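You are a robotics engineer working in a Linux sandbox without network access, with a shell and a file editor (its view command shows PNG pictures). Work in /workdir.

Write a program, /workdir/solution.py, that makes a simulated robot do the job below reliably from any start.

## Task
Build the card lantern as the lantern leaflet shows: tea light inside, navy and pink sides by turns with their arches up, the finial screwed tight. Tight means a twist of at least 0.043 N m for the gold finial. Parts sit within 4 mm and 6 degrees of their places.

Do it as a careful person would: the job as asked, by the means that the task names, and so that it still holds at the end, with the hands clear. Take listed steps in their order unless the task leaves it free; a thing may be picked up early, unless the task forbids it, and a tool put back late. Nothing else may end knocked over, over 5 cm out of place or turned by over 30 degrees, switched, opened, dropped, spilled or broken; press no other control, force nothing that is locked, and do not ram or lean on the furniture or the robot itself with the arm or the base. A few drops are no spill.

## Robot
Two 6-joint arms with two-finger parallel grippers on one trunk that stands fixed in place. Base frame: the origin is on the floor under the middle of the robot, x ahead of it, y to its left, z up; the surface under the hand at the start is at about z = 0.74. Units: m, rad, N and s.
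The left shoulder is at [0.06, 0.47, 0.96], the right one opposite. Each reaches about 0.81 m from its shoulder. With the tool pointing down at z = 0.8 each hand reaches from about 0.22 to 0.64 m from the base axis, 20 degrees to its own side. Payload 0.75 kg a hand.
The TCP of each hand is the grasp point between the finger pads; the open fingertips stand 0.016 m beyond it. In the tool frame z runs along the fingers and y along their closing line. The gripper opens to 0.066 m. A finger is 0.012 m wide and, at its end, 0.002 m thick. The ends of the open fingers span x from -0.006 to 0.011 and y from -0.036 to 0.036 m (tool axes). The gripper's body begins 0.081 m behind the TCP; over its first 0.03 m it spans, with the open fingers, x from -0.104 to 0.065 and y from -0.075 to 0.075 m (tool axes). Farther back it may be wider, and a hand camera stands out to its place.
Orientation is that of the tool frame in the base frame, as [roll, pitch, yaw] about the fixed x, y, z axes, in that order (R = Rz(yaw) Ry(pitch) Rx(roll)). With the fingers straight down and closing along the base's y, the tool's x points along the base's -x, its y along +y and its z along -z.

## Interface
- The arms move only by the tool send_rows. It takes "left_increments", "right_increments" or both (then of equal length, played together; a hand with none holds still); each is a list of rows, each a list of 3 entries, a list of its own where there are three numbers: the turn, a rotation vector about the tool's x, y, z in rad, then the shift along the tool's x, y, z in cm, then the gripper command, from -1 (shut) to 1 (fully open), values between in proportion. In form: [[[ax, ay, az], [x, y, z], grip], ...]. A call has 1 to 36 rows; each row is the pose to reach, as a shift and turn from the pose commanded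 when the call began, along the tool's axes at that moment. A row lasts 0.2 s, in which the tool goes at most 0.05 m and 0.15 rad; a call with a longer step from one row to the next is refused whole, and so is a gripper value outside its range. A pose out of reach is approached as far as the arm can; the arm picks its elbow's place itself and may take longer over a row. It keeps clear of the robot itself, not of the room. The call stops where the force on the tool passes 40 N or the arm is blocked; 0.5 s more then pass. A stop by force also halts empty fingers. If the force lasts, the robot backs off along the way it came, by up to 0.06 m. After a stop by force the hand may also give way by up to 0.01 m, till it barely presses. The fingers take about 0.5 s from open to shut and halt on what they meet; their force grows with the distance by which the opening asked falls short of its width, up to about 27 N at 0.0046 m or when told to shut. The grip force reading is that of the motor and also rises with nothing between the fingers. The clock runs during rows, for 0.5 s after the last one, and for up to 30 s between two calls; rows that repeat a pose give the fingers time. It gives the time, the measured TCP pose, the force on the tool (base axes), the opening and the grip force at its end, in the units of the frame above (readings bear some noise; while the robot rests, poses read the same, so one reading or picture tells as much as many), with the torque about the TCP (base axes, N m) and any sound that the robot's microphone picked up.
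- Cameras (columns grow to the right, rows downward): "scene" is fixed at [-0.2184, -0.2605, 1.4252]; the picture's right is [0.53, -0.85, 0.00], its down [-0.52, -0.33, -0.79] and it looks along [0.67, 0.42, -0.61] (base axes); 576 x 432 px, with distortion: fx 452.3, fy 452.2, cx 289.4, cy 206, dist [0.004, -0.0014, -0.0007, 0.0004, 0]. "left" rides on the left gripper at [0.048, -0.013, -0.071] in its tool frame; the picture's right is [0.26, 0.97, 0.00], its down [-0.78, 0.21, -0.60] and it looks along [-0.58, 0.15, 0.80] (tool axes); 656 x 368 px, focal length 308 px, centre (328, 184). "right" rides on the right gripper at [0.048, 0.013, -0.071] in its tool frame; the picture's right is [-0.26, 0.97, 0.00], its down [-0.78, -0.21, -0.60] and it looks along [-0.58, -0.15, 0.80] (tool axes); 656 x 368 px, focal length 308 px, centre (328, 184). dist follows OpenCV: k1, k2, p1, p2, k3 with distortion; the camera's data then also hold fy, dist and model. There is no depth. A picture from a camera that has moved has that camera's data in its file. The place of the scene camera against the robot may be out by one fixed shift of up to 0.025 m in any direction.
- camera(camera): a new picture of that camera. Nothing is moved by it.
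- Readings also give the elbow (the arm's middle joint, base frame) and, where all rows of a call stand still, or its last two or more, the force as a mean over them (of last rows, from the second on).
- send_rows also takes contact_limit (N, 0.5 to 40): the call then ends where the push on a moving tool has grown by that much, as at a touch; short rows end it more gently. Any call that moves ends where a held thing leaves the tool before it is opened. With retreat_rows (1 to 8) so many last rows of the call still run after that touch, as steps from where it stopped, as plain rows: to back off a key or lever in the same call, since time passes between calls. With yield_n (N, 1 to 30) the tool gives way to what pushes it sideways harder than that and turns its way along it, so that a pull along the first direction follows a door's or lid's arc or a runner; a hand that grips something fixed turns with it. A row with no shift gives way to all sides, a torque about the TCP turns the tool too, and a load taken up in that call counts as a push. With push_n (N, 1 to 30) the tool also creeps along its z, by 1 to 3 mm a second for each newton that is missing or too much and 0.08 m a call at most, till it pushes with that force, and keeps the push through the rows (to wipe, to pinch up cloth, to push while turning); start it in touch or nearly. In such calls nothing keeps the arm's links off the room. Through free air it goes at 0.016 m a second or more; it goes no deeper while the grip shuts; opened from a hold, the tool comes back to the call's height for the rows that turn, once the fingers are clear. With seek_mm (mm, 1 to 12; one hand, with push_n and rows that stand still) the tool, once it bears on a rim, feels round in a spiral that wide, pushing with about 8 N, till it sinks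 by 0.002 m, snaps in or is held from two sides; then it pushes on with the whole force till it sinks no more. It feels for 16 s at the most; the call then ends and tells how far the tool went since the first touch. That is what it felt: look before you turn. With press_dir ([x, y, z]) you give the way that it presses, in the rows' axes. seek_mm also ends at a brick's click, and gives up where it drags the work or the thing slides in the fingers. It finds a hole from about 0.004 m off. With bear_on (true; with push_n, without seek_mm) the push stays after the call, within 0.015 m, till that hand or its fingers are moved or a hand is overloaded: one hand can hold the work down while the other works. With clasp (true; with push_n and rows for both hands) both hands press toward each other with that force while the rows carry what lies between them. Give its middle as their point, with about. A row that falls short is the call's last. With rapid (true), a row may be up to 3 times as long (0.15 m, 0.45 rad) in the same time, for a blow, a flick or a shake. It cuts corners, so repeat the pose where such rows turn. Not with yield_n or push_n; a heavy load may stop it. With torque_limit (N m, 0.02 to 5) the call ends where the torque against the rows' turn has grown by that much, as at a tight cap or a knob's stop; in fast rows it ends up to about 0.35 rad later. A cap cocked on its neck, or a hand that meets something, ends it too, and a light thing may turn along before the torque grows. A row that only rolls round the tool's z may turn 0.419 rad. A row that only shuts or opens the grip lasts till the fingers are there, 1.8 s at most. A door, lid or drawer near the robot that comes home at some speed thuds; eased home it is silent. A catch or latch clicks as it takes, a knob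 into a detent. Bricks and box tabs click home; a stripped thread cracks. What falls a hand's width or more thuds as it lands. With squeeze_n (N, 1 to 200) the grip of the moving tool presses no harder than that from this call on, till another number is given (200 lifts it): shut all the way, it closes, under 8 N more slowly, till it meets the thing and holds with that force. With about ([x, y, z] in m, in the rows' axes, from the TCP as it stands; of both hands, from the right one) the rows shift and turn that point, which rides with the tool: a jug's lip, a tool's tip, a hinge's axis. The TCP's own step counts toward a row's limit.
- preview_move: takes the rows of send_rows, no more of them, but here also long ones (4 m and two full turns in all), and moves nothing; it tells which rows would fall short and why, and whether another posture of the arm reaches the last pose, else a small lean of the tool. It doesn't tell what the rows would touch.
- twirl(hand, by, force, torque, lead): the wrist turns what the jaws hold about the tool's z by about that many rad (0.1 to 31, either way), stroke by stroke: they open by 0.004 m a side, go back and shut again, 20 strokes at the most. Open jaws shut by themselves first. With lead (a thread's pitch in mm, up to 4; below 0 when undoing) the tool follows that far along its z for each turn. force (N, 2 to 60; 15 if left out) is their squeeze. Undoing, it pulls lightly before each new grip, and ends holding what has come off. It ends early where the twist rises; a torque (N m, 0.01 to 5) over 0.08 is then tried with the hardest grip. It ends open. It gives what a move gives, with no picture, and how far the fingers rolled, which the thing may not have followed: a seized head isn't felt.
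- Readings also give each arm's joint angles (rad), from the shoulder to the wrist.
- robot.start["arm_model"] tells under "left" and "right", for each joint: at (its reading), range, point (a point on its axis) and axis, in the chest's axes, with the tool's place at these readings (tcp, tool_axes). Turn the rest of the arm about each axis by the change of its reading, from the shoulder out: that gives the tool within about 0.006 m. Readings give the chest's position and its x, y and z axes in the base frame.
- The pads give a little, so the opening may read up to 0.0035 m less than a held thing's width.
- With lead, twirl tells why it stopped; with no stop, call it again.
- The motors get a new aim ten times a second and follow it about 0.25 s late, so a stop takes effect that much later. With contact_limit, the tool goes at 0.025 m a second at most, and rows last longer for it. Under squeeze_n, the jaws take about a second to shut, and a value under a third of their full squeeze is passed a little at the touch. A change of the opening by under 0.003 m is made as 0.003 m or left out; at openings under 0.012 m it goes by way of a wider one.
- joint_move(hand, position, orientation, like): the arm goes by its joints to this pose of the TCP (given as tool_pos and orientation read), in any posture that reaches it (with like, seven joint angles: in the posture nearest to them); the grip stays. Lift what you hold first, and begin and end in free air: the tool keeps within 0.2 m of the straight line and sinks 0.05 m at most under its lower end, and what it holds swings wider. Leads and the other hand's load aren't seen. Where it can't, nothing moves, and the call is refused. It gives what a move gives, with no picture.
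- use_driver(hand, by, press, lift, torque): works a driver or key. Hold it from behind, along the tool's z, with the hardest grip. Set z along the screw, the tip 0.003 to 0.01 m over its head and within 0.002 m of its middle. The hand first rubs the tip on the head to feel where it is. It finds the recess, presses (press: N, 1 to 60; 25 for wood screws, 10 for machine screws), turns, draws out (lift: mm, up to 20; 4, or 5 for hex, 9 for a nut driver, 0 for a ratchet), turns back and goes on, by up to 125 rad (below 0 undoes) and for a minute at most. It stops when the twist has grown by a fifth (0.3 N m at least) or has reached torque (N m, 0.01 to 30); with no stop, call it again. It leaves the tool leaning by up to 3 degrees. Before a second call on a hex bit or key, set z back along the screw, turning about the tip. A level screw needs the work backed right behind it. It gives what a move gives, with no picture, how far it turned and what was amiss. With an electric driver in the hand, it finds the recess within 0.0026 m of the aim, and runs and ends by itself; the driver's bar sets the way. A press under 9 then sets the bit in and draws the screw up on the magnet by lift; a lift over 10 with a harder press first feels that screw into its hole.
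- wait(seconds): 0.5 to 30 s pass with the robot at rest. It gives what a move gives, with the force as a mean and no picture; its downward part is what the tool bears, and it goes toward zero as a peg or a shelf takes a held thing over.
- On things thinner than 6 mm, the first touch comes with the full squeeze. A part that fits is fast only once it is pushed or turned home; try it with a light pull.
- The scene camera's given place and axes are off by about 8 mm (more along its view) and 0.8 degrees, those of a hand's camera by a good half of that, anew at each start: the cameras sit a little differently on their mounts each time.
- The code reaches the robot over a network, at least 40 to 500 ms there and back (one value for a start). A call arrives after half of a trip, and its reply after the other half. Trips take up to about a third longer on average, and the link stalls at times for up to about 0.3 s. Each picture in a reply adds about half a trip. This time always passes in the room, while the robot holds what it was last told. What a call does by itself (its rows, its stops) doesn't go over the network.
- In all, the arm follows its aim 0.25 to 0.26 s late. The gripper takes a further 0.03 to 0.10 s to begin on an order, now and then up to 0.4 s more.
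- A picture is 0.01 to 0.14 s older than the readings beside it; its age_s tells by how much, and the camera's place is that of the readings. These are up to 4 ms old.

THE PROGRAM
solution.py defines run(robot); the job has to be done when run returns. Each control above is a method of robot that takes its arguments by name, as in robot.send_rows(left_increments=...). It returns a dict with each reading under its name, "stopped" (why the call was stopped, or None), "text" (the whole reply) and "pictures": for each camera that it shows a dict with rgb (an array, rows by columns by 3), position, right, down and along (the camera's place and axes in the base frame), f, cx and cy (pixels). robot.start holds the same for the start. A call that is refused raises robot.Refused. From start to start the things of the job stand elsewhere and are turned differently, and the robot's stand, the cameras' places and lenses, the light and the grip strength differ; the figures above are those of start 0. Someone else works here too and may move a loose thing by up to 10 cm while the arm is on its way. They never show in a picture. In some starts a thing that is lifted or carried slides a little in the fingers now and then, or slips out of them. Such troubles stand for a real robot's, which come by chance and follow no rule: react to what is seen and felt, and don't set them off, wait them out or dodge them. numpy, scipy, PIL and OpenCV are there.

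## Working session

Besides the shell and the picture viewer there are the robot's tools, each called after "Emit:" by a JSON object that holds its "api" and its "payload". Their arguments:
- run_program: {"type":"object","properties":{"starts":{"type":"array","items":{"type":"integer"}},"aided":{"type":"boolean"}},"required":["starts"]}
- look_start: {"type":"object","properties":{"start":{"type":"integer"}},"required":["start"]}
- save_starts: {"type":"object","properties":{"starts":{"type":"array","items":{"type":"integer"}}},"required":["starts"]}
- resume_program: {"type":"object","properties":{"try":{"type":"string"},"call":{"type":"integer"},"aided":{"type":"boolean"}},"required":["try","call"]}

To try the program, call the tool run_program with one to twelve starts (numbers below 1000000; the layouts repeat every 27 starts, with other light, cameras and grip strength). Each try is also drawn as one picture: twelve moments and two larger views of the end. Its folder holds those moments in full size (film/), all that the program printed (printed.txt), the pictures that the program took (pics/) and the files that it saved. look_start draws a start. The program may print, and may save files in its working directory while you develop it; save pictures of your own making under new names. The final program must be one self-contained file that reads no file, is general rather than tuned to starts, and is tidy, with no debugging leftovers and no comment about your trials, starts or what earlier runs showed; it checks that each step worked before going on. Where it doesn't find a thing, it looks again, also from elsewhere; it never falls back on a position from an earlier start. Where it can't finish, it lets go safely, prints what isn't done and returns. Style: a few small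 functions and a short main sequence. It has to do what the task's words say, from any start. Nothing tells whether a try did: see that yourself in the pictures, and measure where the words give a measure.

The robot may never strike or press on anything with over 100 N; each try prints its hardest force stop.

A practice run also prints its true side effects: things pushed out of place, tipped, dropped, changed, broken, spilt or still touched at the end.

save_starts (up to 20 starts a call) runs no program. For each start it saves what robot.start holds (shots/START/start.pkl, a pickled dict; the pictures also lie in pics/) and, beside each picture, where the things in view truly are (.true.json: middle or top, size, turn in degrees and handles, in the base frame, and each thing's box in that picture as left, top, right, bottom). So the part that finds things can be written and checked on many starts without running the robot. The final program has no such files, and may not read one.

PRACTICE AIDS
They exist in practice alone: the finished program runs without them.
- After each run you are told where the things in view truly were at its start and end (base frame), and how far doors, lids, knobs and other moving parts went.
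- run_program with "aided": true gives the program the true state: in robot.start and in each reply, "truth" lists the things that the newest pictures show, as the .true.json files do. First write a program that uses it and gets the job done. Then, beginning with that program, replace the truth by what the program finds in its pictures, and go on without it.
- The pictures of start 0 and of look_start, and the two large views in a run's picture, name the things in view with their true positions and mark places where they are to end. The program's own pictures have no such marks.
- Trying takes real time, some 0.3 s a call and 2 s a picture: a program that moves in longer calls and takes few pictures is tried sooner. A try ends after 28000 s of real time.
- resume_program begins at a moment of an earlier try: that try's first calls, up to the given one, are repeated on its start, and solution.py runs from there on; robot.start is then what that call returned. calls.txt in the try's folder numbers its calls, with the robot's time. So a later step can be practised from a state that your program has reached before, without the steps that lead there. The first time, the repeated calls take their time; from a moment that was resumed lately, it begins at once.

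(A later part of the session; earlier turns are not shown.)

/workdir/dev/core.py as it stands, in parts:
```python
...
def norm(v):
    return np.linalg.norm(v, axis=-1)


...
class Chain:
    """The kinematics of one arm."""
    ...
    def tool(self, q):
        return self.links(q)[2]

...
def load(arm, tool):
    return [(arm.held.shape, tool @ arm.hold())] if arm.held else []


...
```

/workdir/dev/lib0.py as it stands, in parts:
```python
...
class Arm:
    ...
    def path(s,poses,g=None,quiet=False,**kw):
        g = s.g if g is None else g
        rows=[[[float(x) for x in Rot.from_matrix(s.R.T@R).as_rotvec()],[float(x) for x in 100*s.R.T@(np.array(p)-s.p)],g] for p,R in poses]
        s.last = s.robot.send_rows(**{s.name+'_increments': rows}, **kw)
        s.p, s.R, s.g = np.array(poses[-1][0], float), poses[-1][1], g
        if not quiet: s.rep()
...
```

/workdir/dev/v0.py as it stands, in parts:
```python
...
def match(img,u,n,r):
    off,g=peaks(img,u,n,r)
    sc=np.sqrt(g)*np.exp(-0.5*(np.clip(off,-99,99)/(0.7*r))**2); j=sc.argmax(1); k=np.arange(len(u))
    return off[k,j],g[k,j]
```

View /workdir/runs/040_start1/film.png

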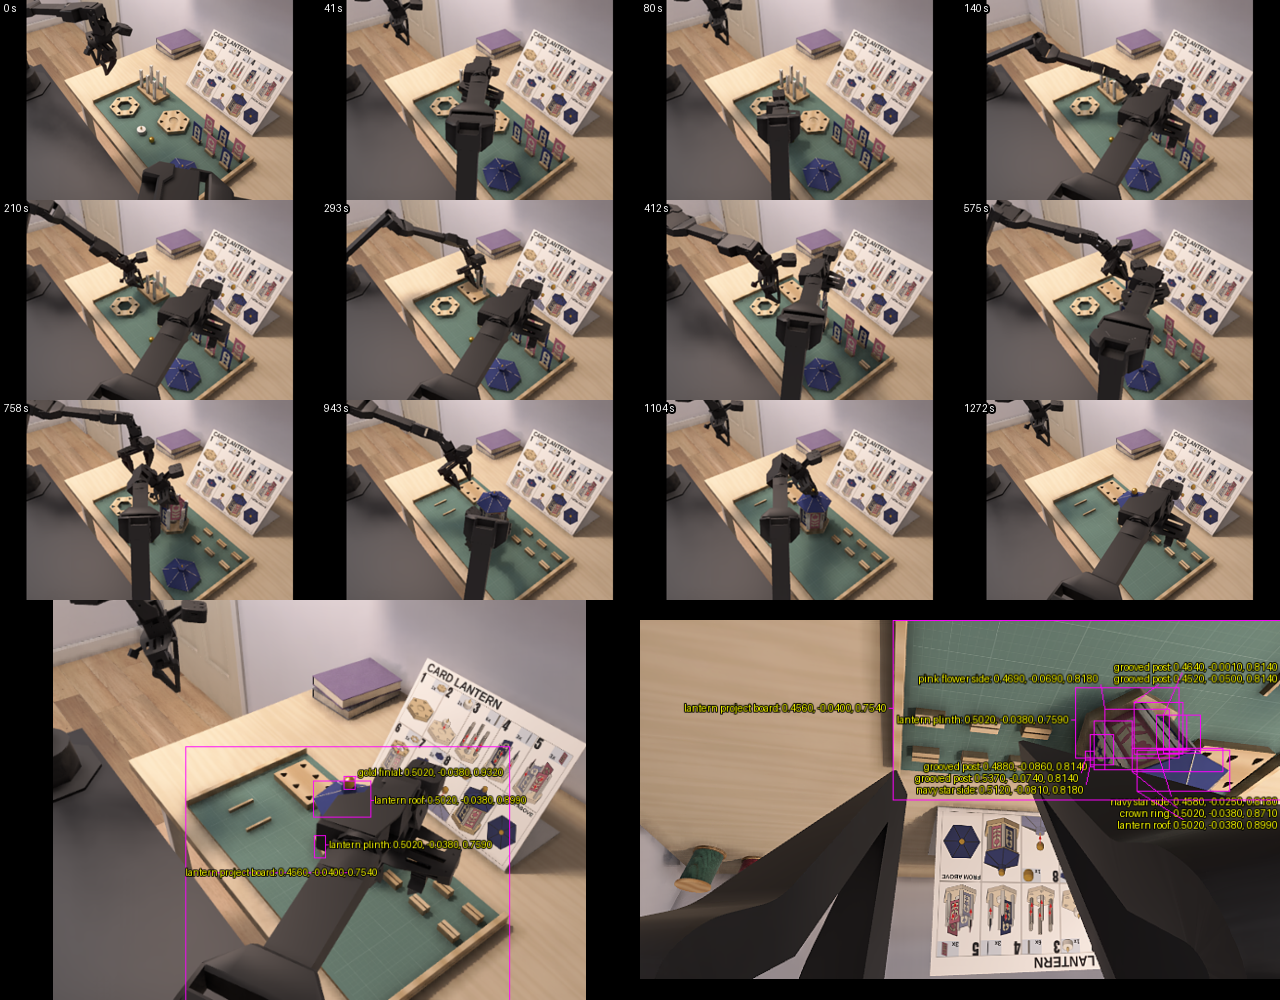

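```bash
cd /workdir; sed -n 250,300p runs/040_start1/printed.txt | cut -c1-220; echo ......; sed -n 545,660p runs/040_start1/printed.txt | grep -v "fit . post\|fit . board" | cut -c1-200
```

```text
[188 488s]   fit l post 0.83 m0 [ 0.01 -0.01  0.01][ 0.11 -0.06  0.55]
[188 488s]   fit l post 0.69 m1 [-0.01  0.    0.01][-1.27  1.32  0.51]
[188 488s]  depth True [  0.29  20.85  32.46  -0.01 -25.15  32.55] [ 0.3  -0.09  3.22 -0.4 ]
[190 494s]   fit l board 0.86 m1 [-0.07 -0.12 -0.  ][-0.01  0.01 -0.01]
[190 494s]   fit l plinth 0.87 m1 [-0.4  -0.52 -0.05][ 0.01  0.01 -0.1 ]
[190 494s]   fit l navy side 0.86 m5 [-0.34 -1.01 -0.07][-0.26  0.06 -0.03]
[190 494s]   fit l post 0.84 m1 [ 0.02 -0.02  0.02][ 1.1  -1.42  0.35]
[190 494s]   fit l post 0.71 m0 [ 0.03 -0.   -0.  ][-0.61  0.49 -0.02]
[190 494s]  depth True [  0.19  21.4   49.85   0.03 -24.6   50.07] [-0.66 -1.23  3.23 -0.16]
[192 500s]   fit l board 0.92 m1 [-0.05 -0.13  0.01][-0.01  0.   -0.01]
[192 500s]   fit l plinth 0.88 m0 [ 0.06 -0.05 -0.04][-0.01 -0.01  0.05]
[192 500s]   fit l navy side 0.76 m1 [-0.14 -0.05 -0.21][0.08 0.07 0.08]
[192 500s]   fit l post 0.84 m0 [ 0.04 -0.03  0.01][ 0.06 -0.04  0.95]
[192 500s]   fit l post 0.69 m1 [0.16 0.01 0.02][0.39 0.29 0.06]
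[192 500s]  depth True [  0.5   22.28  30.65   0.1  -23.72  30.55] [ 1.76 -0.05  3.29 -0.45]
[196 505s]   fit l board 0.93 m1 [0.16 0.12 0.06][ 0.01 -0.02  0.  ]
[196 505s]   fit l plinth 0.90 m2 [0.59 0.37 0.01][-0.   -0.01 -0.05]
[196 505s]   fit l navy side 0.73 m0 [ 0.09 -0.   -0.29][ 0.23 -0.34  0.21]
[196 505s]   fit l post 0.83 m0 [ 0.04 -0.04  0.01][0.18 0.02 0.59]
[196 505s]   fit l post 0.71 m0 [-0.    0.    0.02][0.26 0.14 0.09]
[196 505s] VERIFY navy side True [ 0.08  0.02 -0.28  0.22 -0.34  0.18] [-0.06  2.88 -0.  ][-0.01 -0.01 -0.5 ]
[196 505s] CHECKPOINT navy side wall 645 cpu 43 {'send_rows': 549, 'joint_move': 1, 'camera': 47}
[196 505s] PLAN 4.8 navy side right [ -0. -20.  96.] az 89 tilt 50 -> left [ -0. -19.  97.] az -30 tilt 40
[198 511s]   fit r board 0.75 m3 [0.59 0.9  1.89][ 0.28 -0.03 -0.07]
[198 511s]   fit r plinth 0.76 m5 [-0.63 -0.29  0.51][-0.05 -0.08  0.15]
[198 511s]   fit r navy side 0.69 m2 [ 0.54 -0.04 -0.16][ 0.01 -0.79 -0.66]
[198 511s]   fit r navy side 0.79 m3 [5.49 4.55 0.24][-0.01 -0.98 -6.31]
[204 520s] grab navy side 1.0
[207 530s]   reply right stopped in row 4 (right hand): the force on the tool passed its limit at 40 N (the readings are from after the stop); the commanded pose is now the measured one {'stops so far': '1, the hardest a
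Once more, since the right arm stopped: stopped in row 4 (right hand): the force on the tool passed its limit at 40 N (the readings are from after the stop); the commanded pose is now the measured one.
[208 531s]   reply right None {'stops so far': '1, the hardest at 40 N'} 0.3 31.8 [6.7, 0.7, -1.9]
[209 539s]   reply right None {'stops so far': '1, the hardest at 40 N'} 0.3 31.9 [-0.2, 0.3, 3.3]
[209 539s] station left [-0.72 -0.    1.89 -0.58  0.88  1.11] 1.5192909055805224
[210 544s]   reply left None {'stops so far': '1, the hardest at 40 N'} 65.9 0.1 [-4.8, 5.1, -0.2]
[211 544s]   fit l board 0.86 m0 [-0.52  0.06 -0.45][ 0.02  0.07 -0.02]
[211 544s]   fit l plinth 0.94 m3 [-0.53  1.03 -0.56][ 0.12  0.   -0.16]
[211 544s]   fit l navy side 0.85 m7 [-0.58 -4.33 -0.73][0.25 0.18 0.68]
[212 546s]   reply left None {'stops so far': '1, the hardest at 40 N'} 20.0 0.1 [-4.9, 5.2, -2.7]
[213 548s]   reply left None {'stops so far': '1, the hardest at 40 N'} 20.0 0.1 [-7.2, 4.6, -3.7]
[214 551s]   reply left None {'stops so far': '1, the hardest at 40 N'} 20.0 0.0 [1.5, 0.4, 4.2]
[215 552s]   reply left None {'stops so far': '1, the hardest at 40 N'} 20.0 0.1 [5.9, -5.2, 2.8]
[216 553s]   reply left None {'stops so far': '1, the hardest at 40 N'} 20.0 0.1 [6.9, -6.5, 2.3]
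[217 554s]   reply left None {'stops so far': '1, the hardest at 40 N'} 20.0 0.1 [7.9, -5.2, 0.7]
[218 555s]   reply left None {'stops so far': '1, the hardest at 40 N'} 20.0 0.1 [7.2, -5.7, 0.3]
[219 557s]   reply left None {'stops so far': '1, the hardest at 40 N'} 0.3 33.5 [9.4, -7.5, 0.3]
[219 557s] grab navy side 0.3
[220 558s]   reply right None {'stops so far': '1, the hardest at 40 N'} 20.299999999999997 0.1 [-1.1, -3.3, 0.7]
[221 561s]   reply right None {'stops so far': '1, the hardest at 40 N'} 20.299999999999997 0.0 [6.0, 9.3, -0.9]
[221 561s] CHECKPOINT held wall 714 cpu 48 {'send_rows': 607, 'joint_move': 2, 'camera': 49}
[222 565s]   reply left None {'stops so far': '1, the hardest at 40 N'} 0.3 33.2 [-9.4, 8.5, -0.2]
[222 565s] station right [ 0.64  0.26  1.55  0.19  1.04 -0.69] 1.554000890663903
......
[314 813s]  lid [-0.52 -1.57 16.02  0.39  0.04 -0.29] [0.36 0.11 0.39][ 0.15  0.03 -0.2 ]
[315 816s]   reply left None {'stops so far': '1, the hardest at 40 N'} 28.299999999999997 33.8 [13.7, -15.0, -0.7]
[316 818s]   reply left None {'stops so far': '1, the hardest at 40 N'} 28.299999999999997 33.3 [14.5, -16.1, -1.5]
[317 820s]   reply left None {'stops so far': '1, the hardest at 40 N'} 28.299999999999997 32.7 [-1.1, 0.5, 2.6]
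[318 820s]   fit r plinth 0.92 m0 [0.07 0.08 0.01][-0.   -0.   -0.12]
[318 820s]   fit r crown ring 0.86 m0 [ 0.12 -0.03  0.11][-0.02  0.06 -0.05]
[318 820s]  lid [ 0.62 -0.23  3.55  0.01 -0.09  0.05] [0.29 0.18 0.37][ 0.21  0.01 -0.19]
[319 822s]   reply left None {'stops so far': '1, the hardest at 40 N'} 28.299999999999997 32.9 [5.2, -4.9, 8.5]
[319 822s]  feed [-0.15 -1.1  -0.57 -0.4   0.14  0.01]
[320 824s]   reply left None {'stops so far': '1, the hardest at 40 N'} 28.299999999999997 33.5 [-9.9, 10.3, -0.3]
[321 825s]   reply left None {'stops so far': '1, the hardest at 40 N'} 42.2 0.0 [-8.9, 11.6, -0.8]
[322 828s]   reply left None {'stops so far': '1, the hardest at 40 N'} 42.2 0.2 [11.5, -13.5, -2.7]
[323 828s]   fit r plinth 0.87 m0 [0.02 0.17 0.  ][ 0.01 -0.    0.04]
[323 828s]   fit r crown ring 0.85 m23 [ 0.52 -1.21  3.35][-1.92  3.79  0.57]
[323 828s] VERIFY crown ring True [ 0.51 -1.21  3.32 -1.92  3.78  0.55] [-0.64  3.    0.02][-0.01 -0.01 -0.63]
[323 828s] station left [-0.7   0.38  1.65 -0.5   0.6   0.84] 0.6253996764390861
[324 835s]   reply left None {'stops so far': '1, the hardest at 40 N'} 42.2 0.1 [9.6, -8.4, -2.9]
[325 836s]   reply left None {'stops so far': '1, the hardest at 40 N'} 65.9 0.1 [6.0, -6.4, -3.3]
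[326 836s]   fit l plinth 0.88 m1 [-0.08 -0.17  0.21][-0.05 -0.03  0.11]
[326 836s]   fit l crown ring 0.94 m0 [-0.49 -0.04  0.07][ 0.14  0.11 -0.03]
[326 836s] VERIFY crown ring True [ 0.05 -1.22  3.49 -1.77  3.88  0.48] [-0.72  2.91  0.02][-0.01 -0.01 -0.59]
[326 836s] station right [ 1.04  0.5   1.25 -0.31  1.16  0.93] 0.6436907138641159
[327 842s]   reply right None {'stops so far': '1, the hardest at 40 N'} 65.8 0.1 [-5.8, -10.0, -1.8]
[328 842s]   fit r plinth 0.88 m1 [ 0.13 -0.18  0.07][-0.01 -0.03  0.09]
[328 842s]   fit r crown ring 0.91 m0 [0.23 0.41 0.11][-0.11  0.08  0.02]
[328 842s] VERIFY crown ring True [ 0.31 -0.85  3.55 -1.86  3.97  0.48] [-0.63  2.84  0.02][-0.01 -0.01 -0.52]
Once more, since the crown ring does not sit at its place.
[328 842s] PLAN 0.6 crown ring right [44.  4. 15.] az 90 tilt 16 -> right [44.  4. 15.] az 90 tilt 20
[329 844s]   reply right None {'stops so far': '1, the hardest at 40 N'} 41.8 0.1 [-5.6, -9.5, -1.5]
[330 849s]   reply left None {'stops so far': '1, the hardest at 40 N'} 65.9 0.1 [6.5, -4.2, 1.9]
[331 853s]   reply right None {'stops so far': '1, the hardest at 40 N'} 41.8 0.0 [-11.8, -10.6, -2.4]
[332 853s]   fit r crown ring 0.92 m1 [-0.11  0.03 -0.2 ][-0.03 -0.11 -0.02]
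[333 856s]   reply right None {'stops so far': '1, the hardest at 40 N'} 41.8 0.0 [-0.8, -0.7, 3.6]
[334 857s]   reply right None {'stops so far': '1, the hardest at 40 N'} 41.8 0.0 [-11.3, -10.7, -1.5]
[335 858s]   reply right None {'stops so far': '1, the hardest at 40 N'} 41.8 0.0 [-3.9, -4.9, 1.1]
[336 860s]   reply right None {'stops so far': '1, the hardest at 40 N'} 28.5 33.1 [-11.2, -10.2, 0.7]
[336 860s] grab crown ring 28.5
[337 862s]   reply right None {'stops so far': '1, the hardest at 40 N'} 28.5 32.9 [2.5, 1.9, -6.0]
[337 862s] CHECKPOINT held wall 1157 cpu 80 {'send_rows': 979, 'joint_move': 2, 'camera': 78}
[338 864s]   reply right None {'stops so far': '1, the hardest at 40 N'} 28.5 32.8 [13.4, 14.3, -0.2]
[338 864s] station left [-0.65  0.24  1.62 -0.45  0.78  0.79] 2.842841115504881
[339 869s]   reply left None {'stops so far': '1, the hardest at 40 N'} 65.9 0.1 [-6.3, 5.2, -0.5]
[340 869s]   fit l plinth 0.89 m1 [-0.17  0.72 -0.42][ 0.05  0.03 -0.  ]
[340 869s]   fit l crown ring 0.94 m0 [ 0.14 -0.34  0.54][-0.04 -0.03  0.14]
[341 872s]   reply right None {'stops so far': '1, the hardest at 40 N'} 28.5 32.8 [1.4, 2.1, 3.3]
[342 872s]   fit l plinth 0.91 m3 [ 0.14 -0.84  0.09][-0.01 -0.01 -0.02]
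[342 872s]   fit l crown ring 0.92 m5 [0.09 0.49 0.57][ 0.1   0.08 -0.14]
[342 872s]  lid [ 0.31  0.15 14.59 -0.07  0.19 -0.12] [-0.3   0.08 -0.81][ 0.04  0.02 -0.02]
[343 875s]   reply right None {'stops so far': '1, the hardest at 40 N'} 28.5 32.2 [-8.7, -8.0, 1.1]
[344 876s]   reply right None {'stops so far': '1, the hardest at 40 N'} 28.5 33.1 [-10.6, -8.3, -0.9]
[345 878s]   reply right None {'stops so far': '1, the hardest at 40 N'} 28.5 32.9 [1.3, 1.6, 3.5]
[346 878s]   fit l plinth 0.87 m0 [0.12 0.09 0.12][-0.02  0.    0.03]
[346 878s]   fit l crown ring 0.87 m1 [0.05 0.01 0.34][0.1  0.08 0.04]
[346 878s]  lid [ 1.5   1.21  0.91  0.31 -0.48  0.23] [-0.32  0.12 -0.92][ 0.1   0.1  -0.07]
[347 881s]   reply right None {'stops so far': '1, the hardest at 40 N'} 28.5 32.8 [4.0, 4.5, 10.8]
[347 881s]  feed [-0.36 -0.26 -0.13 -0.4  -0.02  0.08]
[348 882s]   reply right None {'stops so far': '1, the hardest at 40 N'} 28.5 33.1 [8.8, 9.1, 3.8]
[349 884s]   reply right None {'stops so far': '1, the hardest at 40 N'} 42.4 0.2 [5.0, 5.4, 0.0]
[350 886s]   reply right None {'stops so far': '1, the hardest at 40 N'} 42.4 0.0 [9.8, 8.3, -3.2]
[351 886s]   fit l plinth 0.86 m0 [0.03 0.15 0.02][0.   0.01 0.01]
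[351 886s]   fit l crown ring 0.87 m1 [-1.02 -0.45 -0.11][-0.04  0.05  0.27]
```

```bash
cd /workdir; cat dev/jp.py; grep -n "207 530" runs/040_start1/printed.txt; python - <<'E'
import pickle,sys
sys.path.insert(0,'dev')
import numpy as np
np.set_printoptions(precision=2,suppress=True,linewidth=170)
from core import *
L=pickle.load(open('runs/040_start1/log.pkl','rb'))
for e in L:
    if 196<=e['call']<=210:
        ch=Chain(e['shoulder']); T=ch.tool(e['q'])
        print(e['call'],e['side'],e['names'][:4],len(e['rows'] or []),'q',e['q'],'tcp',T[:3,3],'F',e['force'],e['opening'])
        if e['call']==207:
            for q in e['path'][0]: print('     ',q,ch.tool(q)[:3,3])
E
python dev/jp.py 040_start1 0.5 2 198 211
```

```text
import sys,cv2,glob,numpy as np
run=glob.glob('/workdir/runs/%s*'%sys.argv[1])[0]; sc=float(sys.argv[2]); cols=int(sys.argv[3]); ims=[]
for a in sys.argv[4:]:
    v=[int(x) for x in a.split(',')]; im=cv2.imread(run+'/v%04d.jpg'%v[0])
    if len(v)>1: im=im[v[2]:v[2]+v[4],v[1]:v[1]+v[3]]
    im=cv2.resize(im,None,fx=sc,fy=sc,interpolation=cv2.INTER_AREA if sc<1 else cv2.INTER_CUBIC); cv2.putText(im,str(v[0]),(5,20),0,.6,(0,255,255),2); ims.append(im)
h,w=max(i.shape[0] for i in ims),max(i.shape[1] for i in ims)
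ims=[np.pad(i,((0,h-i.shape[0]),(0,w-i.shape[1]),(0,0))) for i in ims]
while len(ims)%cols: ims.append(np.zeros_like(ims[0]))
cv2.imwrite('/workdir/dev/a.png',np.vstack([np.hstack(ims[i:i+cols]) for i in range(0,len(ims),cols)]))
278:[207 530s]   reply right stopped in row 4 (right hand): the force on the tool passed its limit at 40 N (the readings are from after the stop); the commanded pose is now the measured one {'stops so far': '1, the hardest at 40 N', 'stopped in row 4 (right hand)': 'the force on the tool passed its limit at 40 N (the readings are from after the stop); the commanded pose is now the measured one'} 0.3 32.0 [6.2, 0.2, 0.8]
197 right ['send', 'drive', 'travel', 'pick'] 16 q [ 0.05  0.75  1.31  0.92  1.21 -1.97] tcp [ 576.2 -296.5  867.5] F [1.3, -1.5, 3.3] 14.4
199 right ['send', 'drive', 'go', 'grab'] 9 q [ 0.12  0.75  1.41  1.02  1.01 -1.98] tcp [ 576.1 -260.5  840.1] F [4.0, 0.1, 2.3] 14.4
200 right ['send', 'drive', 'go', 'settle'] 1 q [ 0.12  0.75  1.41  1.02  1.01 -1.98] tcp [ 577.1 -260.6  842.6] F [4.0, 0.2, -6.1] 14.4
201 right ['send', 'drive', 'go', 'settle'] 1 q [ 0.13  0.75  1.4   1.02  1.01 -1.98] tcp [ 577.6 -259.4  843.7] F [1.0, 0.4, -5.8] 14.4
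202 right ['send', 'drive', 'go', 'settle'] 1 q [ 0.13  0.75  1.4   1.02  1.01 -1.98] tcp [ 577.5 -258.9  844.8] F [2.7, 1.2, -5.8] 14.4
203 right ['send', 'drive', 'go', 'settle'] 1 q [ 0.13  0.75  1.4   1.02  1.01 -1.98] tcp [ 576.8 -258.7  844.3] F [-9.9, -1.6, 2.3] 14.4
204 right ['send', 'fingers', 'grab', 'pick'] 2 q [ 0.13  0.75  1.4   1.02  1.02 -1.99] tcp [ 576.4 -258.2  844.3] F [-6.4, -1.2, 3.2] 1.0
205 right ['send', 'drive', 'go', 'pick'] 9 q [ 0.13  0.74  1.4   0.99  1.04 -1.97] tcp [ 571.  -257.8  846.6] F [12.0, 2.4, -20.4] 0.6
206 left ['send', 'drive', 'travel', 'travel'] 15 q [-0.48 -0.34  1.97  0.01  1.22 -0.06] tcp [ 337.4  326.5 1052.2] F [6.3, -4.5, 0.2] 65.9
207 right ['send', 'drive', 'travel', 'hand_over'] 32 q [ 0.13  0.72  1.33  0.92  1.12 -1.83] tcp [ 571.4 -257.8  868.9] F [6.2, 0.2, 0.8] 0.3
      [ 0.13  0.7   1.36  0.96  1.08 -1.9 ] [ 575.22 -256.73  877.37]
      [ 0.13  0.66  1.33  0.93  1.12 -1.85] [ 576.96 -256.12  903.67]
      [ 0.13  0.63  1.3   0.91  1.16 -1.79] [ 577.36 -256.08  929.84]
      [ 0.13  0.59  1.27  0.89  1.2  -1.73] [ 576.44 -256.59  955.81]
      [ 0.13  0.55  1.24  0.86  1.23 -1.67] [ 574.25 -257.64  981.52]
      [ 0.13  0.55  1.24  0.86  1.23 -1.67] [ 574.25 -257.64  981.52]
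      [ 0.17  0.54  1.25  0.84  1.21 -1.62] [ 568.   -240.24  983.78]
      [ 0.21  0.52  1.26  0.82  1.18 -1.56] [ 561.19 -223.11  986.3 ]
      [ 0.26  0.51  1.27  0.79  1.15 -1.51] [ 553.82 -206.26  989.08]
      [ 0.3   0.49  1.28  0.77  1.12 -1.45] [ 545.9  -189.69  992.14]
      [ 0.34  0.47  1.29  0.74  1.09 -1.4 ] [ 537.44 -173.42  995.47]
      [ 0.38  0.46  1.3   0.72  1.07 -1.34] [ 528.43 -157.44  999.09]
      [ 0.42  0.44  1.31  0.69  1.04 -1.29] [ 518.89 -141.78 1002.98]
      [ 0.47  0.43  1.32  0.67  1.01 -1.24] [ 508.79 -126.43 1007.17]
      [ 0.51  0.41  1.33  0.65  0.98 -1.18] [ 498.16 -111.41 1011.63]
      [ 0.55  0.39  1.34  0.62  0.95 -1.13] [ 486.98  -96.74 1016.39]
      [ 0.59  0.38  1.35  0.6   0.93 -1.07] [ 475.24  -82.43 1021.43]
      [ 0.63  0.36  1.36  0.57  0.9  -1.02] [ 462.96  -68.49 1026.76]
      [ 0.68  0.35  1.37  0.55  0.87 -0.96] [ 450.12  -54.96 1032.37]
      [ 0.72  0.33  1.38  0.53  0.84 -0.91] [ 436.73  -41.84 1038.26]
      [ 0.76  0.31  1.38  0.5   0.82 -0.85] [ 422.78  -29.16 1044.43]
      [ 0.8   0.3   1.39  0.48  0.79 -0.8 ] [ 408.27  -16.96 1050.86]
      [ 0.84  0.28  1.4   0.45  0.76 -0.74] [ 393.21   -5.25 1057.56]
      [ 0.89  0.27  1.41  0.43  0.73 -0.69] [ 377.6     5.93 1064.52]
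      [ 0.93  0.25  1.42  0.4   0.7  -0.63] [ 361.44   16.55 1071.73]
      [ 0.97  0.23  1.43  0.38  0.68 -0.58] [ 344.75   26.58 1079.18]
      [ 1.01  0.22  1.44  0.36  0.65 -0.52] [ 327.52   35.98 1086.86]
      [ 1.01  0.22  1.44  0.36  0.65 -0.52] [ 327.52   35.98 1086.86]
      [ 1.01  0.23  1.48  0.39  0.61 -0.56] [ 327.22   37.11 1071.85]
      [ 1.01  0.24  1.52  0.42  0.56 -0.6 ] [ 327.03   37.45 1056.8 ]
      [ 1.01  0.25  1.55  0.45  0.52 -0.63] [ 326.95   36.98 1041.72]
      [ 1.01  0.25  1.59  0.48  0.48 -0.67] [ 326.98   35.69 1026.61]
208 right ['jump', 'travel', 'hand_over', 'fetch'] 0 q [ 0.13  0.72  1.33  0.93  1.12 -1.83] tcp [ 571.7 -257.5  868.6] F [6.7, 0.7, -1.9] 0.3
209 right ['send', 'drive', 'travel', 'hand_over'] 33 q [ 1.01  0.26  1.59  0.48  0.48 -0.66] tcp [ 326.5   36.6 1026.4] F [-0.2, 0.3, 3.3] 0.3
210 left ['send', 'drive', 'travel', 'station'] 13 q [-0.72  0.01  1.88 -0.58  0.89  1.11] tcp [ 324.6  125.1 1003.6] F [-4.8, 5.1, -0.2] 65.9[ WARN:0@0.006] global loadsave.cpp:275 findDecoder imread_('/workdir/runs/040_start10/v0198.jpg'): can't open/read file: check file path/integrity
Traceback (most recent call last):
  File "/workdir/dev/jp.py", line 6, in <module>
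    im=cv2.resize(im,None,fx=sc,fy=sc,interpolation=cv2.INTER_AREA if sc<1 else cv2.INTER_CUBIC); cv2.putText(im,str(v[0]),(5,20),0,.6,(0,255,255),2); ims.append(im)
cv2.error: OpenCV(4.12.0) /io/opencv/modules/imgproc/src/resize.cpp:4208: error: (-215:Assertion failed) !ssize.empty() in function 'resize'
```

```bash
cd /workdir; sed -i "s#run=glob.glob('/workdir/runs/%s\*'%sys.argv\[1\])\[0\]#run=sorted(glob.glob('/workdir/runs/%s*'%sys.argv[1]))[0]#" dev/jp.py; python dev/jp.py 040_start1 1 1 198
```

```text
(no output)
```

View /workdir/dev/a.png

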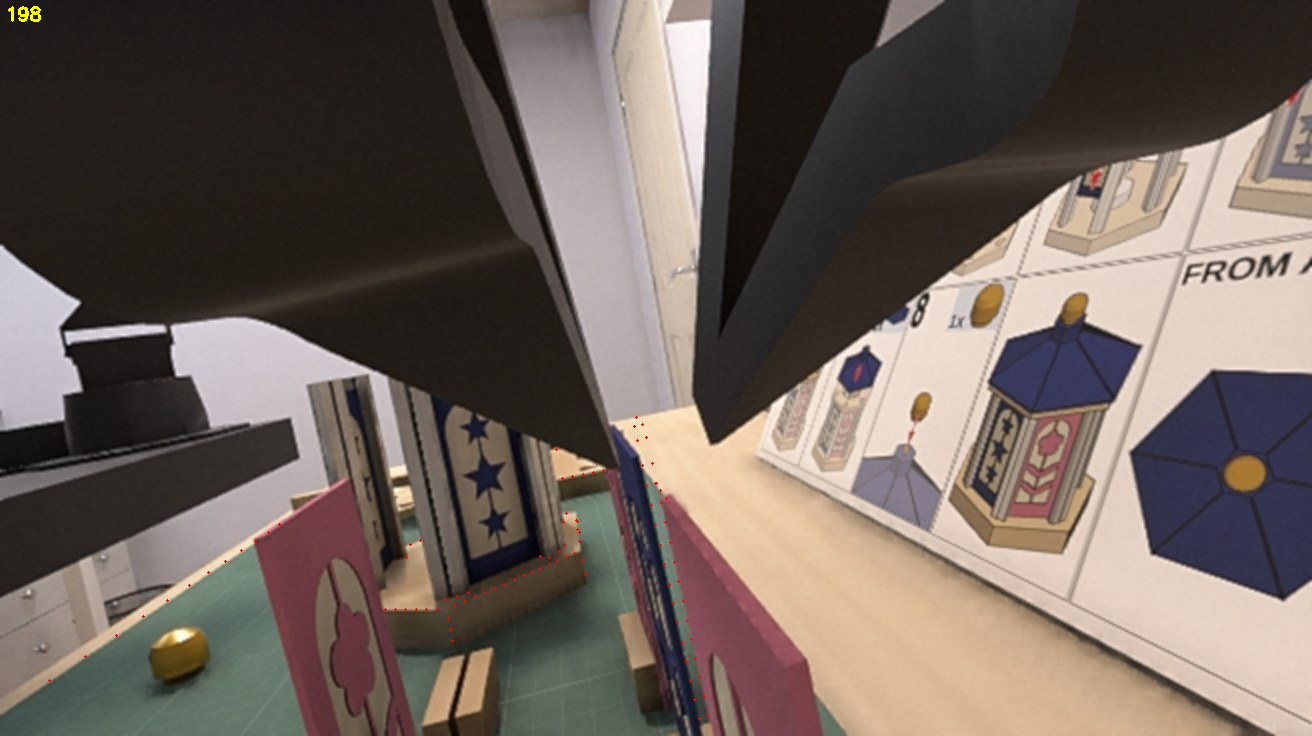

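```bash
cd /workdir; for s in 1 2 4 5 6 7 9 10 13 17 19 22; do echo "== $s"; grep -E "VERIFY roof" runs/040_start$s/printed.txt | tail -1 | sed 's/.*\] \[/plinth [/' ; grep -E " screw " runs/040_start$s/printed.txt | awk '{printf "%s%s/%s ", ($4=="True"?"":"!"), $5,$NF}' | cut -c1-2000 | rev | cut -c1-260 | rev; echo; done
```

```text
== 1
plinth [-0.58  2.8   0.02][-0.01 -0.01 -0.51]

== 2
plinth [3.76 4.75 0.02][-0.    0.01  0.49]

== 4
plinth [7.54 1.45 0.09][-0.01 -0.   -2.19]

== 5
plinth [2.1  1.65 0.05][ 0.01 -0.   -0.25]

== 6
plinth [5.49 2.11 0.06][-0.01 -0.   -0.69]

== 7
plinth [2.58 6.42 0.08][-0.   -0.01 -1.03]

== 9
plinth [4.82 1.42 0.08][-0.   -0.01 -0.86]

== 10
plinth [ 2.42 -1.19  0.04][ 0.    0.01 -2.34]

== 13
plinth [5.32 1.25 0.03][-0.   -0.01  1.82]

== 17
plinth [1.7  5.84 0.07][ 0.01 -0.01  1.25]

== 19
plinth [-0.43  5.33  0.07][ 0.   -0.   -0.57]

== 22
plinth [ 3.35 -1.41  0.02][-0.01 -0.01 -1.  ]
bash: rev: command not found
bash: rev: command not found
bash: rev: command not found
bash: rev: command not found
bash: rev: command not found
bash: rev: command not found
bash: rev: command not found
bash: rev: command not found
bash: rev: command not found
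bash: rev: command not found
bash: rev: command not found
bash: rev: command not found
bash: rev: command not found
bash: rev: command not found
bash: rev: command not found
bash: rev: command not found
bash: rev: command not found
bash: rev: command not found
bash: rev: command not found
bash: rev: command not found
bash: rev: command not found
bash: rev: command not found
bash: rev: command not found
bash: rev: command not found
```

```bash
cd /workdir; for s in 4 6; do echo "== $s"; grep -E " lid |VERIFY (crown|roof)|Once|feed" runs/040_start$s/printed.txt | awk '/ lid /{f=1} f' | cut -c1-150; done; echo; for s in 4 10 13; do echo "== $s"; grep -E "depth|door|Once" runs/040_start$s/printed.txt | grep -B9 -A5 "does not go into" | cut -c1-150; done
```

```text
== 4
[325 762s]  lid [ 1.18 -0.43 11.92 -0.06 -0.28  0.15] [-0.09  0.22  0.25][-0.28 -0.05  0.27]
[329 766s]  lid [ 0.11  3.21  6.83  0.13  0.19 -0.67] [-0.23  0.21  0.22][-0.23  0.57  0.43]
[331 770s]  lid [ 0.46  0.16  6.58 -0.24  0.05  0.31] [-0.39  0.18  0.25][-0.21  0.65  0.42]
[333 774s]  lid [ 0.32 -0.54  6.2  -1.43  0.15 -0.11] [-0.47  0.27 -0.01][-0.25  1.89  0.52]
[335 778s]  lid [ 0.74  0.74  4.99 -4.47  0.16 -0.41] [-1.43  0.01  0.34][-0.4   6.38  0.47]
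Once more, since the crown ring does not go home.
[341 786s]  lid [ 0.01 -1.05 14.5   0.08 -0.43 -0.27] [-1.47  0.07  0.8 ][-0.27  6.25  0.45]
[345 790s]  lid [ 1.46  0.44  1.7  -0.07 -0.12 -0.21] [-1.45  0.04  0.61][-0.22  6.21  0.53]
[346 793s]  feed [ 0.6   1.3  -0.21  0.01  0.24  0.05]
[350 797s] VERIFY crown ring True [-0.69 -0.1  -0.75 -0.03  0.22 -0.59] [7.19 1.2  0.08][-0.01 -0.   -1.6 ]
[364 836s]  lid [ 0.25 -1.24  7.89 -0.91 -0.29 -0.46] [2.2  0.16 5.1 ][ 0.42  0.38 -0.19]
[368 841s]  lid [-0.07  0.09  2.52 -0.13 -0.48  0.33] [2.21 0.32 5.27][ 0.4   0.16 -0.36]
[369 844s]  feed [-1.4   3.14  0.31  0.63 -0.09  0.55]
[373 848s] VERIFY roof True [-0.24  1.18  0.7  -0.02 -0.09 -0.04] [7.54 1.45 0.09][-0.01 -0.   -2.19]
== 6
[322 796s]  lid [ 2.24 -0.87 16.69 -0.43 -0.02  0.01] [0.42 0.12 0.65][ 0.03 -0.15  0.11]
[326 802s]  lid [-0.83  0.18  6.28 -0.12  0.08 -0.12] [0.51 0.19 0.57][-0.05 -0.12  0.09]
[328 806s]  lid [ 0.07 -1.16  6.56 -0.54  0.07  0.05] [0.66 0.1  0.56][-0.01 -0.47  0.15]
[330 811s]  lid [ 0.01 -0.87  5.48  1.06 -0.07 -0.07] [ 1.03 -0.05  0.76][-0.04  1.08  0.35]
[332 815s]  lid [ 0.66 -1.29  5.12  1.16 -0.28  0.09] [ 0.55 -0.08  0.94][-0.25  2.35  0.29]
Once more, since the crown ring does not go home.
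[338 827s]  lid [-1.44  0.19 12.99 -0.03 -0.22 -0.01] [-0.04 -0.08  0.64][-0.26  2.46  0.45]
[342 833s]  lid [ 0.57  2.22  0.07  0.32  0.12 -0.17] [0.07 0.01 0.45][-0.21  2.41  0.39]
[343 835s]  feed [ 0.38 -0.38 -0.19 -0.32  0.18 -0.05]
[347 840s] VERIFY crown ring True [ 0.29 -0.84 -0.2  -0.15  0.05 -0.41] [5.43 2.11 0.05][-0.01 -0.   -0.61]
[363 882s]  lid [-0.45  0.29 15.23  0.16 -0.05 -0.04] [-1.12  0.25  0.5 ][-0.34 -0.06  0.1 ]
[367 888s]  lid [-0.05  0.07  2.11 -0.36 -0.47 -0.29] [-1.22  0.27  0.39][-0.32  0.   -0.  ]
[368 890s]  feed [-1.66  2.39  0.49  0.42 -0.09  0.31]
[372 896s] VERIFY roof True [-0.42  0.77  0.78 -0.09 -0.21  0.3 ] [5.49 2.11 0.06][-0.01 -0.   -0.69]

== 4
[157 365s]  door [-0.06 -1.8  -4.32 -0.4  -0.01 -0.07]
[158 367s]  door [-0.86 -1.43 -1.85 -0.4   0.12  0.15]
[160 374s]  depth True [  1.31  24.3   89.78   1.19 -21.7   89.56] [ 3.8   0.    0.82 -0.23]
[162 379s]  depth True [ -0.04  25.61  54.36  -0.05 -20.39  54.06] [ 4.05 -1.01 -0.79 -1.29]
[164 384s]  depth True [  0.59  25.44  33.58   0.58 -20.56  33.55] [ 3.9  -0.28  0.06 -0.31]
[166 389s]  depth True [  0.05  25.15  53.85   0.05 -20.85  53.52] [ 4.65  0.   -0.62 -1.03]
[168 394s]  depth True [  0.54  25.4   33.45   0.36 -20.6   33.24] [ 4.1  -0.53 -1.33 -1.49]
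[170 399s]  depth True [  0.3   25.17  53.36   0.05 -20.83  53.21] [ 4.08 -0.63  0.43 -0.88]
[172 404s]  depth True [  0.99  25.79  34.23   0.7  -20.21  33.91] [ 4.34 -0.16 -0.56 -0.53]
Once more, since the navy side does not go into its grooves.
[177 415s]  door [ 0.42  0.54 -1.21  0.07 -0.05  0.16]
[178 417s]  door [-1.56 -0.55 -0.01 -0.02  0.13  0.14]
[180 424s]  depth True [ -0.83  25.52  88.06  -0.8  -20.46  86.63] [ 5.02  0.   -0.52 -0.16]
[182 429s]  depth True [ -0.54  23.18  51.91  -0.47 -22.82  51.69] [ 2.46 -0.79  2.22 -0.8 ]
[184 432s]  depth True [ -0.52  22.9   32.15  -0.33 -23.1   31.99] [ 2.   -0.59  3.23  1.88]
== 10
[251 633s]  door [ 1.18 -0.01 -0.26  0.14 -0.36 -0.02]
[252 636s]  door [ 1.1  -0.05  0.96 -0.15 -0.22 -0.26]
[254 643s]  depth True [ -0.65  22.94  86.19  -0.37 -23.05  86.76] [-0.21  3.53 -0.03  1.21]
[256 648s]  depth True [  0.4   20.68  46.31   0.23 -25.32  46.56] [-0.06 -0.3   2.62 -0.43]
[258 654s]  depth True [ -0.42  20.59  26.9   -0.51 -25.41  27.15] [-0.15  0.79  2.71 -0.76]
[260 660s]  depth True [ -0.77  20.58  44.37  -0.18 -25.41  44.84] [-0.22 -0.63  2.88 -0.55]
[262 665s]  depth True [ -0.74  20.56  25.72  -0.56 -25.44  26.28] [ 0.07 -0.43  2.87 -0.9 ]
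[264 671s]  depth True [  0.52  20.69  45.78   0.86 -25.3   46.14] [-0.17 -0.36  2.71  0.32]
[266 676s]  depth True [ -0.4   20.52  25.51  -0.28 -25.47  26.09] [ 0.03 -0.34  2.69 -0.12]
Once more, since the pink side does not go into its grooves.
[271 690s]  door [ 0.61  1.08  0.05  0.32 -0.17 -0.03]
[272 692s]  door [-1.25 -2.16 -2.1  -0.47  0.5  -0.24]
[274 699s]  depth True [ -0.54  21.77  87.06  -0.27 -24.23  87.42] [ 1.43 -1.47  0.23  1.14]
[276 705s]  depth True [  0.7   23.33  52.71   0.69 -22.67  52.78] [ 2.75 -0.44  2.28 -0.72]
[278 709s]  depth True [  0.46  23.04  32.8    0.64 -22.96  32.9 ] [ 2.6  -0.49  2.7  -0.44]
== 13
[182 440s]  door [-0.03 -1.12 -5.13 -0.56 -0.11  0.13]
[183 442s]  door [-0.18  0.56 -1.75 -0.1  -0.04 -0.1 ]
[185 450s]  depth True [  1.71  23.16  88.1    1.69 -22.84  88.26] [ 2.51  0.24 -0.14  0.17]
[187 455s]  depth True [ -0.13  26.44  56.5   -0.14 -19.56  55.97] [ 2.63  0.31 -0.62  0.04]
[189 461s]  depth True [  2.08  25.93  36.1    1.76 -20.07  35.74] [ 2.62  1.25 -0.36 -0.32]
[191 467s]  depth True [  0.65  26.31  56.09   0.42 -19.69  55.66] [ 2.56  0.89 -0.57 -0.15]
[193 472s]  depth True [  1.42  25.21  36.64   1.26 -20.78  36.13] [ 2.63  1.14 -0.14 -0.29]
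[195 478s]  depth True [  0.76  26.12  54.24   0.79 -19.88  53.75] [ 2.6   0.81 -0.51 -0.29]
[197 484s]  depth True [  2.23  23.85  34.4    1.5  -22.14  33.95] [-0.22  0.6   1.36  0.99]
Once more, since the navy side does not go into its grooves.
[202 495s]  door [ 0.06  1.21  1.03 -0.1   0.08 -0.05]
[203 497s]  door [ 0.01 -0.12 -1.79  0.01 -0.09  0.05]
[205 504s]  depth True [  1.22  22.2   85.64   1.34 -23.8   85.69] [ 1.75 -0.21  0.18  0.25]
[207 510s]  depth True [ -0.75  23.31  53.73  -0.63 -22.69  53.31] [ 2.83 -0.46  2.32 -0.38]
[209 514s]  depth True [ -0.7   23.7   34.26  -0.63 -22.29  34.06] [ 2.97 -0.5   1.79 -0.45]
```

```bash
cd /workdir; python - <<'E'
import re
for s in (1,2,4,5,6,7,9,10,13,17,19,22):
    L=[l for l in open(f'runs/040_start{s}/printed.txt') if ' screw ' in l]
    r=[(l.split()[3],float(l.split()[4]),float(l.split()[-1])) for l in L]
    k=next(i for i,x in enumerate(r) if x[1]<0.9)
    print(s,len(r),'first',[x[1] for x in r[:4]],'unseen',sum(x[0]!='True' for x in r),'rot at start',r[0][2])
    print('    ',' '.join('%.2f/%.1f'%x[1:] for x in r[-16:]))
E
```

```text
1 55 first [23.02, 11.29, 5.51, 5.51] unseen 0 rot at start -0.6
     0.21/-3.3 0.18/-3.2 0.17/-2.8 0.16/-2.5 0.15/-2.8 0.14/-3.0 0.13/-2.9 0.13/-3.7 0.11/-4.0 0.10/-4.7 0.09/-11.1 -0.06/-8.4 -0.08/-15.9 -0.08/-15.6 -0.08/-21.8 -0.14/-18.6
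2 58 first [23.24, 16.34, 5.73, 5.58] unseen 0 rot at start 0.9
     0.30/-2.2 0.31/-2.1 0.32/-2.3 0.31/-2.5 0.30/-2.8 0.30/-2.6 0.30/-2.4 0.15/-2.5 0.13/-2.0 0.12/-2.5 0.12/-2.8 0.12/-2.9 0.11/-3.5 0.10/-4.1 0.10/-14.2 -0.06/-11.0
4 54 first [25.97, 14.26, 5.86, 5.49] unseen 0 rot at start -2.4
     0.47/-5.2 0.46/-5.5 0.29/-5.3 0.24/-5.4 0.24/-5.5 0.22/-5.3 0.21/-5.4 0.20/-5.3 0.20/-5.0 0.19/-5.3 0.18/-5.3 0.17/-5.9 0.16/-7.1 -0.06/-5.7 -0.08/-15.3 -0.07/-12.5
5 44 first [24.63, 16.22, 5.82, 5.67] unseen 0 rot at start -0.3
     0.68/-4.4 0.68/-4.5 0.68/-4.0 0.49/-4.2 0.47/-3.8 0.45/-3.8 0.45/-3.6 0.45/-3.8 0.45/-4.1 0.45/-5.0 0.45/-5.8 0.45/-7.2 0.30/-4.7 0.27/-12.3 0.27/-14.1 0.23/-11.8
6 55 first [23.89, 14.9, 5.77, 5.48] unseen 0 rot at start -0.5
     0.49/-3.7 0.29/-3.7 0.28/-3.9 0.25/-3.9 0.23/-3.8 0.22/-3.7 0.21/-3.9 0.21/-4.4 0.21/-4.0 0.20/-4.1 0.19/-4.5 0.18/-5.3 -0.04/-4.6 -0.01/-11.4 -0.02/-22.7 -0.12/-20.0
7 46 first [24.29, 11.84, 5.78, 5.59] unseen 0 rot at start -1.2
     0.45/-3.5 0.33/-3.9 0.29/-3.2 0.25/-3.5 0.23/-3.5 0.21/-3.3 0.18/-3.1 0.16/-3.4 0.13/-3.9 0.11/-5.3 0.09/-5.3 0.03/-4.1 -0.00/-6.3 -0.00/-7.1 -0.01/-16.8 -0.00/-14.0
9 41 first [23.92, 13.21, 5.8, 5.58] unseen 0 rot at start -0.0
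     0.54/-3.7 0.54/-3.9 0.53/-3.6 0.50/-3.4 0.30/-3.3 0.27/-3.7 0.26/-3.7 0.22/-3.9 0.19/-3.7 0.18/-3.6 0.17/-3.9 0.15/-4.7 0.15/-6.2 0.15/-9.7 0.12/-9.5 0.02/-7.6
10 51 first [26.6, 12.58, 5.65, 5.64] unseen 0 rot at start -1.0
     0.43/-4.5 0.41/-4.4 0.39/-4.6 0.37/-4.3 0.36/-4.5 0.35/-4.5 0.32/-4.2 0.23/-4.3 0.20/-4.2 0.18/-4.2 0.17/-4.6 0.15/-5.1 0.14/-5.7 0.12/-7.6 0.11/-18.0 0.04/-14.8
13 55 first [21.87, 13.36, 5.71, 5.47] unseen 0 rot at start 2.1
     0.22/-0.5 0.19/-0.4 0.18/-0.6 0.17/-0.5 0.15/-0.6 0.15/-0.7 0.14/-0.4 0.12/-0.5 0.11/-1.0 0.10/-2.1 0.10/-3.5 -0.11/-1.2 -0.12/-3.8 -0.11/-4.0 -0.10/-8.4 -0.13/-5.8
17 41 first [23.77, 13.55, 5.78, 5.62] unseen 0 rot at start 1.2
     0.81/-2.5 0.81/-2.1 0.81/-1.9 0.81/-2.5 0.53/-2.4 0.54/-2.3 0.52/-2.2 0.52/-2.3 0.52/-2.5 0.52/-2.4 0.52/-2.1 0.52/-2.6 0.52/-3.5 0.52/-5.4 0.52/-13.2 0.32/-10.3
19 43 first [24.67, 15.65, 5.81, 5.55] unseen 0 rot at start -1.1
     0.57/-5.3 0.57/-5.0 0.38/-4.9 0.33/-4.7 0.31/-4.7 0.30/-5.1 0.29/-5.1 0.26/-4.8 0.24/-4.5 0.22/-4.8 0.22/-5.2 0.22/-6.0 0.22/-6.8 0.02/-4.9 0.03/-14.4 -0.03/-12.0
22 55 first [24.84, 16.41, 5.66, 5.48] unseen 0 rot at start -1.3
     0.26/-4.5 0.26/-4.6 0.25/-4.7 0.24/-4.5 0.23/-4.5 0.22/-4.7 0.21/-4.5 0.21/-4.3 0.20/-4.6 0.19/-5.3 0.18/-8.5 -0.07/-5.5 -0.05/-8.4 -0.03/-8.7 -0.03/-18.0 -0.12/-14.3
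```

```bash
cd /workdir; python - <<'E'
import re,glob,numpy as np
for f in sorted(glob.glob('runs/04*/printed.txt'))+sorted(glob.glob('runs/039*/printed.txt')):
    L=[l for l in open(f) if ' fit ' in l]
    out=[]
    for l in L:
        m=re.match(r'\[(\d+) .*fit (\w) (.*?) (-?[\d.]+) m(\d+) \[(.*?)\]\[(.*?)\]',l)
        if not m: continue
        c,s,n,sh,mm,t,r=m.groups(); t=np.array(t.split(),float); r=np.array(r.split(),float)
        if int(c)>35 and float(sh)>0.55 and n not in('board',) and (np.linalg.norm(t)>4.5 and n!='plinth' or int(mm)>25): out.append('%s:%s %s m%s %s%s'%(c,n,sh,mm,t.round().astype(int),r.round().astype(int)))
    print(f[5:17],' | '.join(out)[:900])
E
```

```text
040_start1/p 198:navy side 0.79 m3 [5 5 0][ 0 -1 -6]
040_start10/ 172:navy side 0.90 m7 [ 0  6 -4][4 0 0] | 293:pink side 0.82 m6 [-1  5 -4][3 0 0]
040_start13/ 124:post 0.78 m8 [ 0 -1 -5][-2  1 -1] | 257:navy side 0.91 m4 [-1 -3 -4][-2  0  0]
040_start17/ 338:crown ring 0.82 m27 [ 0  0 -2][0 0 0]
040_start19/ 274:pink side 0.69 m1 [-4  2  0][ 0 -1  0]
040_start2/p 356:plinth 0.58 m44 [-9 -7  0][ 0  0 -2]
040_start22/ 162:navy side 0.90 m9 [ 0  3 -5][2 0 0] | 204:navy side 0.72 m4 [  0 -13  -9][-6 -1  0]
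040_start4/p 197:navy side 0.85 m15 [ 0  6 -6][4 0 0] | 243:pink side 0.67 m4 [ -1 -10   0][ 0 -2 -1] | 364:roof 0.76 m2 [ 0  0 -5][-1  0  0]
040_start5/p 198:navy side 0.67 m1 [-1  4  0][0 1 0]
040_start6/p 264:pink side 0.60 m3 [-2  7  0][ 0 -1 -7] | 350:roof 0.71 m15 [ 6 -2  0][ 0  0 -1] | 350:roof 0.74 m2 [ 6 -2  0][ 0  0 -1]
040_start7/p 168:plinth 0.76 m52 [-3  0  1][0 0 4]
040_start9/p 
039_start1/p 
039_start13/ 225:navy side 0.69 m3 [3 8 0][ 0 -1 -5] | 330:pink side 0.65 m18 [ 8 -1 -4][1 1 3]
039_start17/ 97:post 0.60 m2 [ 1 -5  0][ 1  0 -4] | 182:navy side 0.69 m1 [ 1 -6  0][ 0 -1 -5]
039_start2/p 181:plinth 0.90 m37 [ 2  3 -2][0 0 0]
039_start3/p 299:pink side 0.86 m14 [ 0  9 -5][6 0 1]
039_start9/p 195:navy side 0.78 m7 [ 0 -1 12][ 0 -1  0]
```

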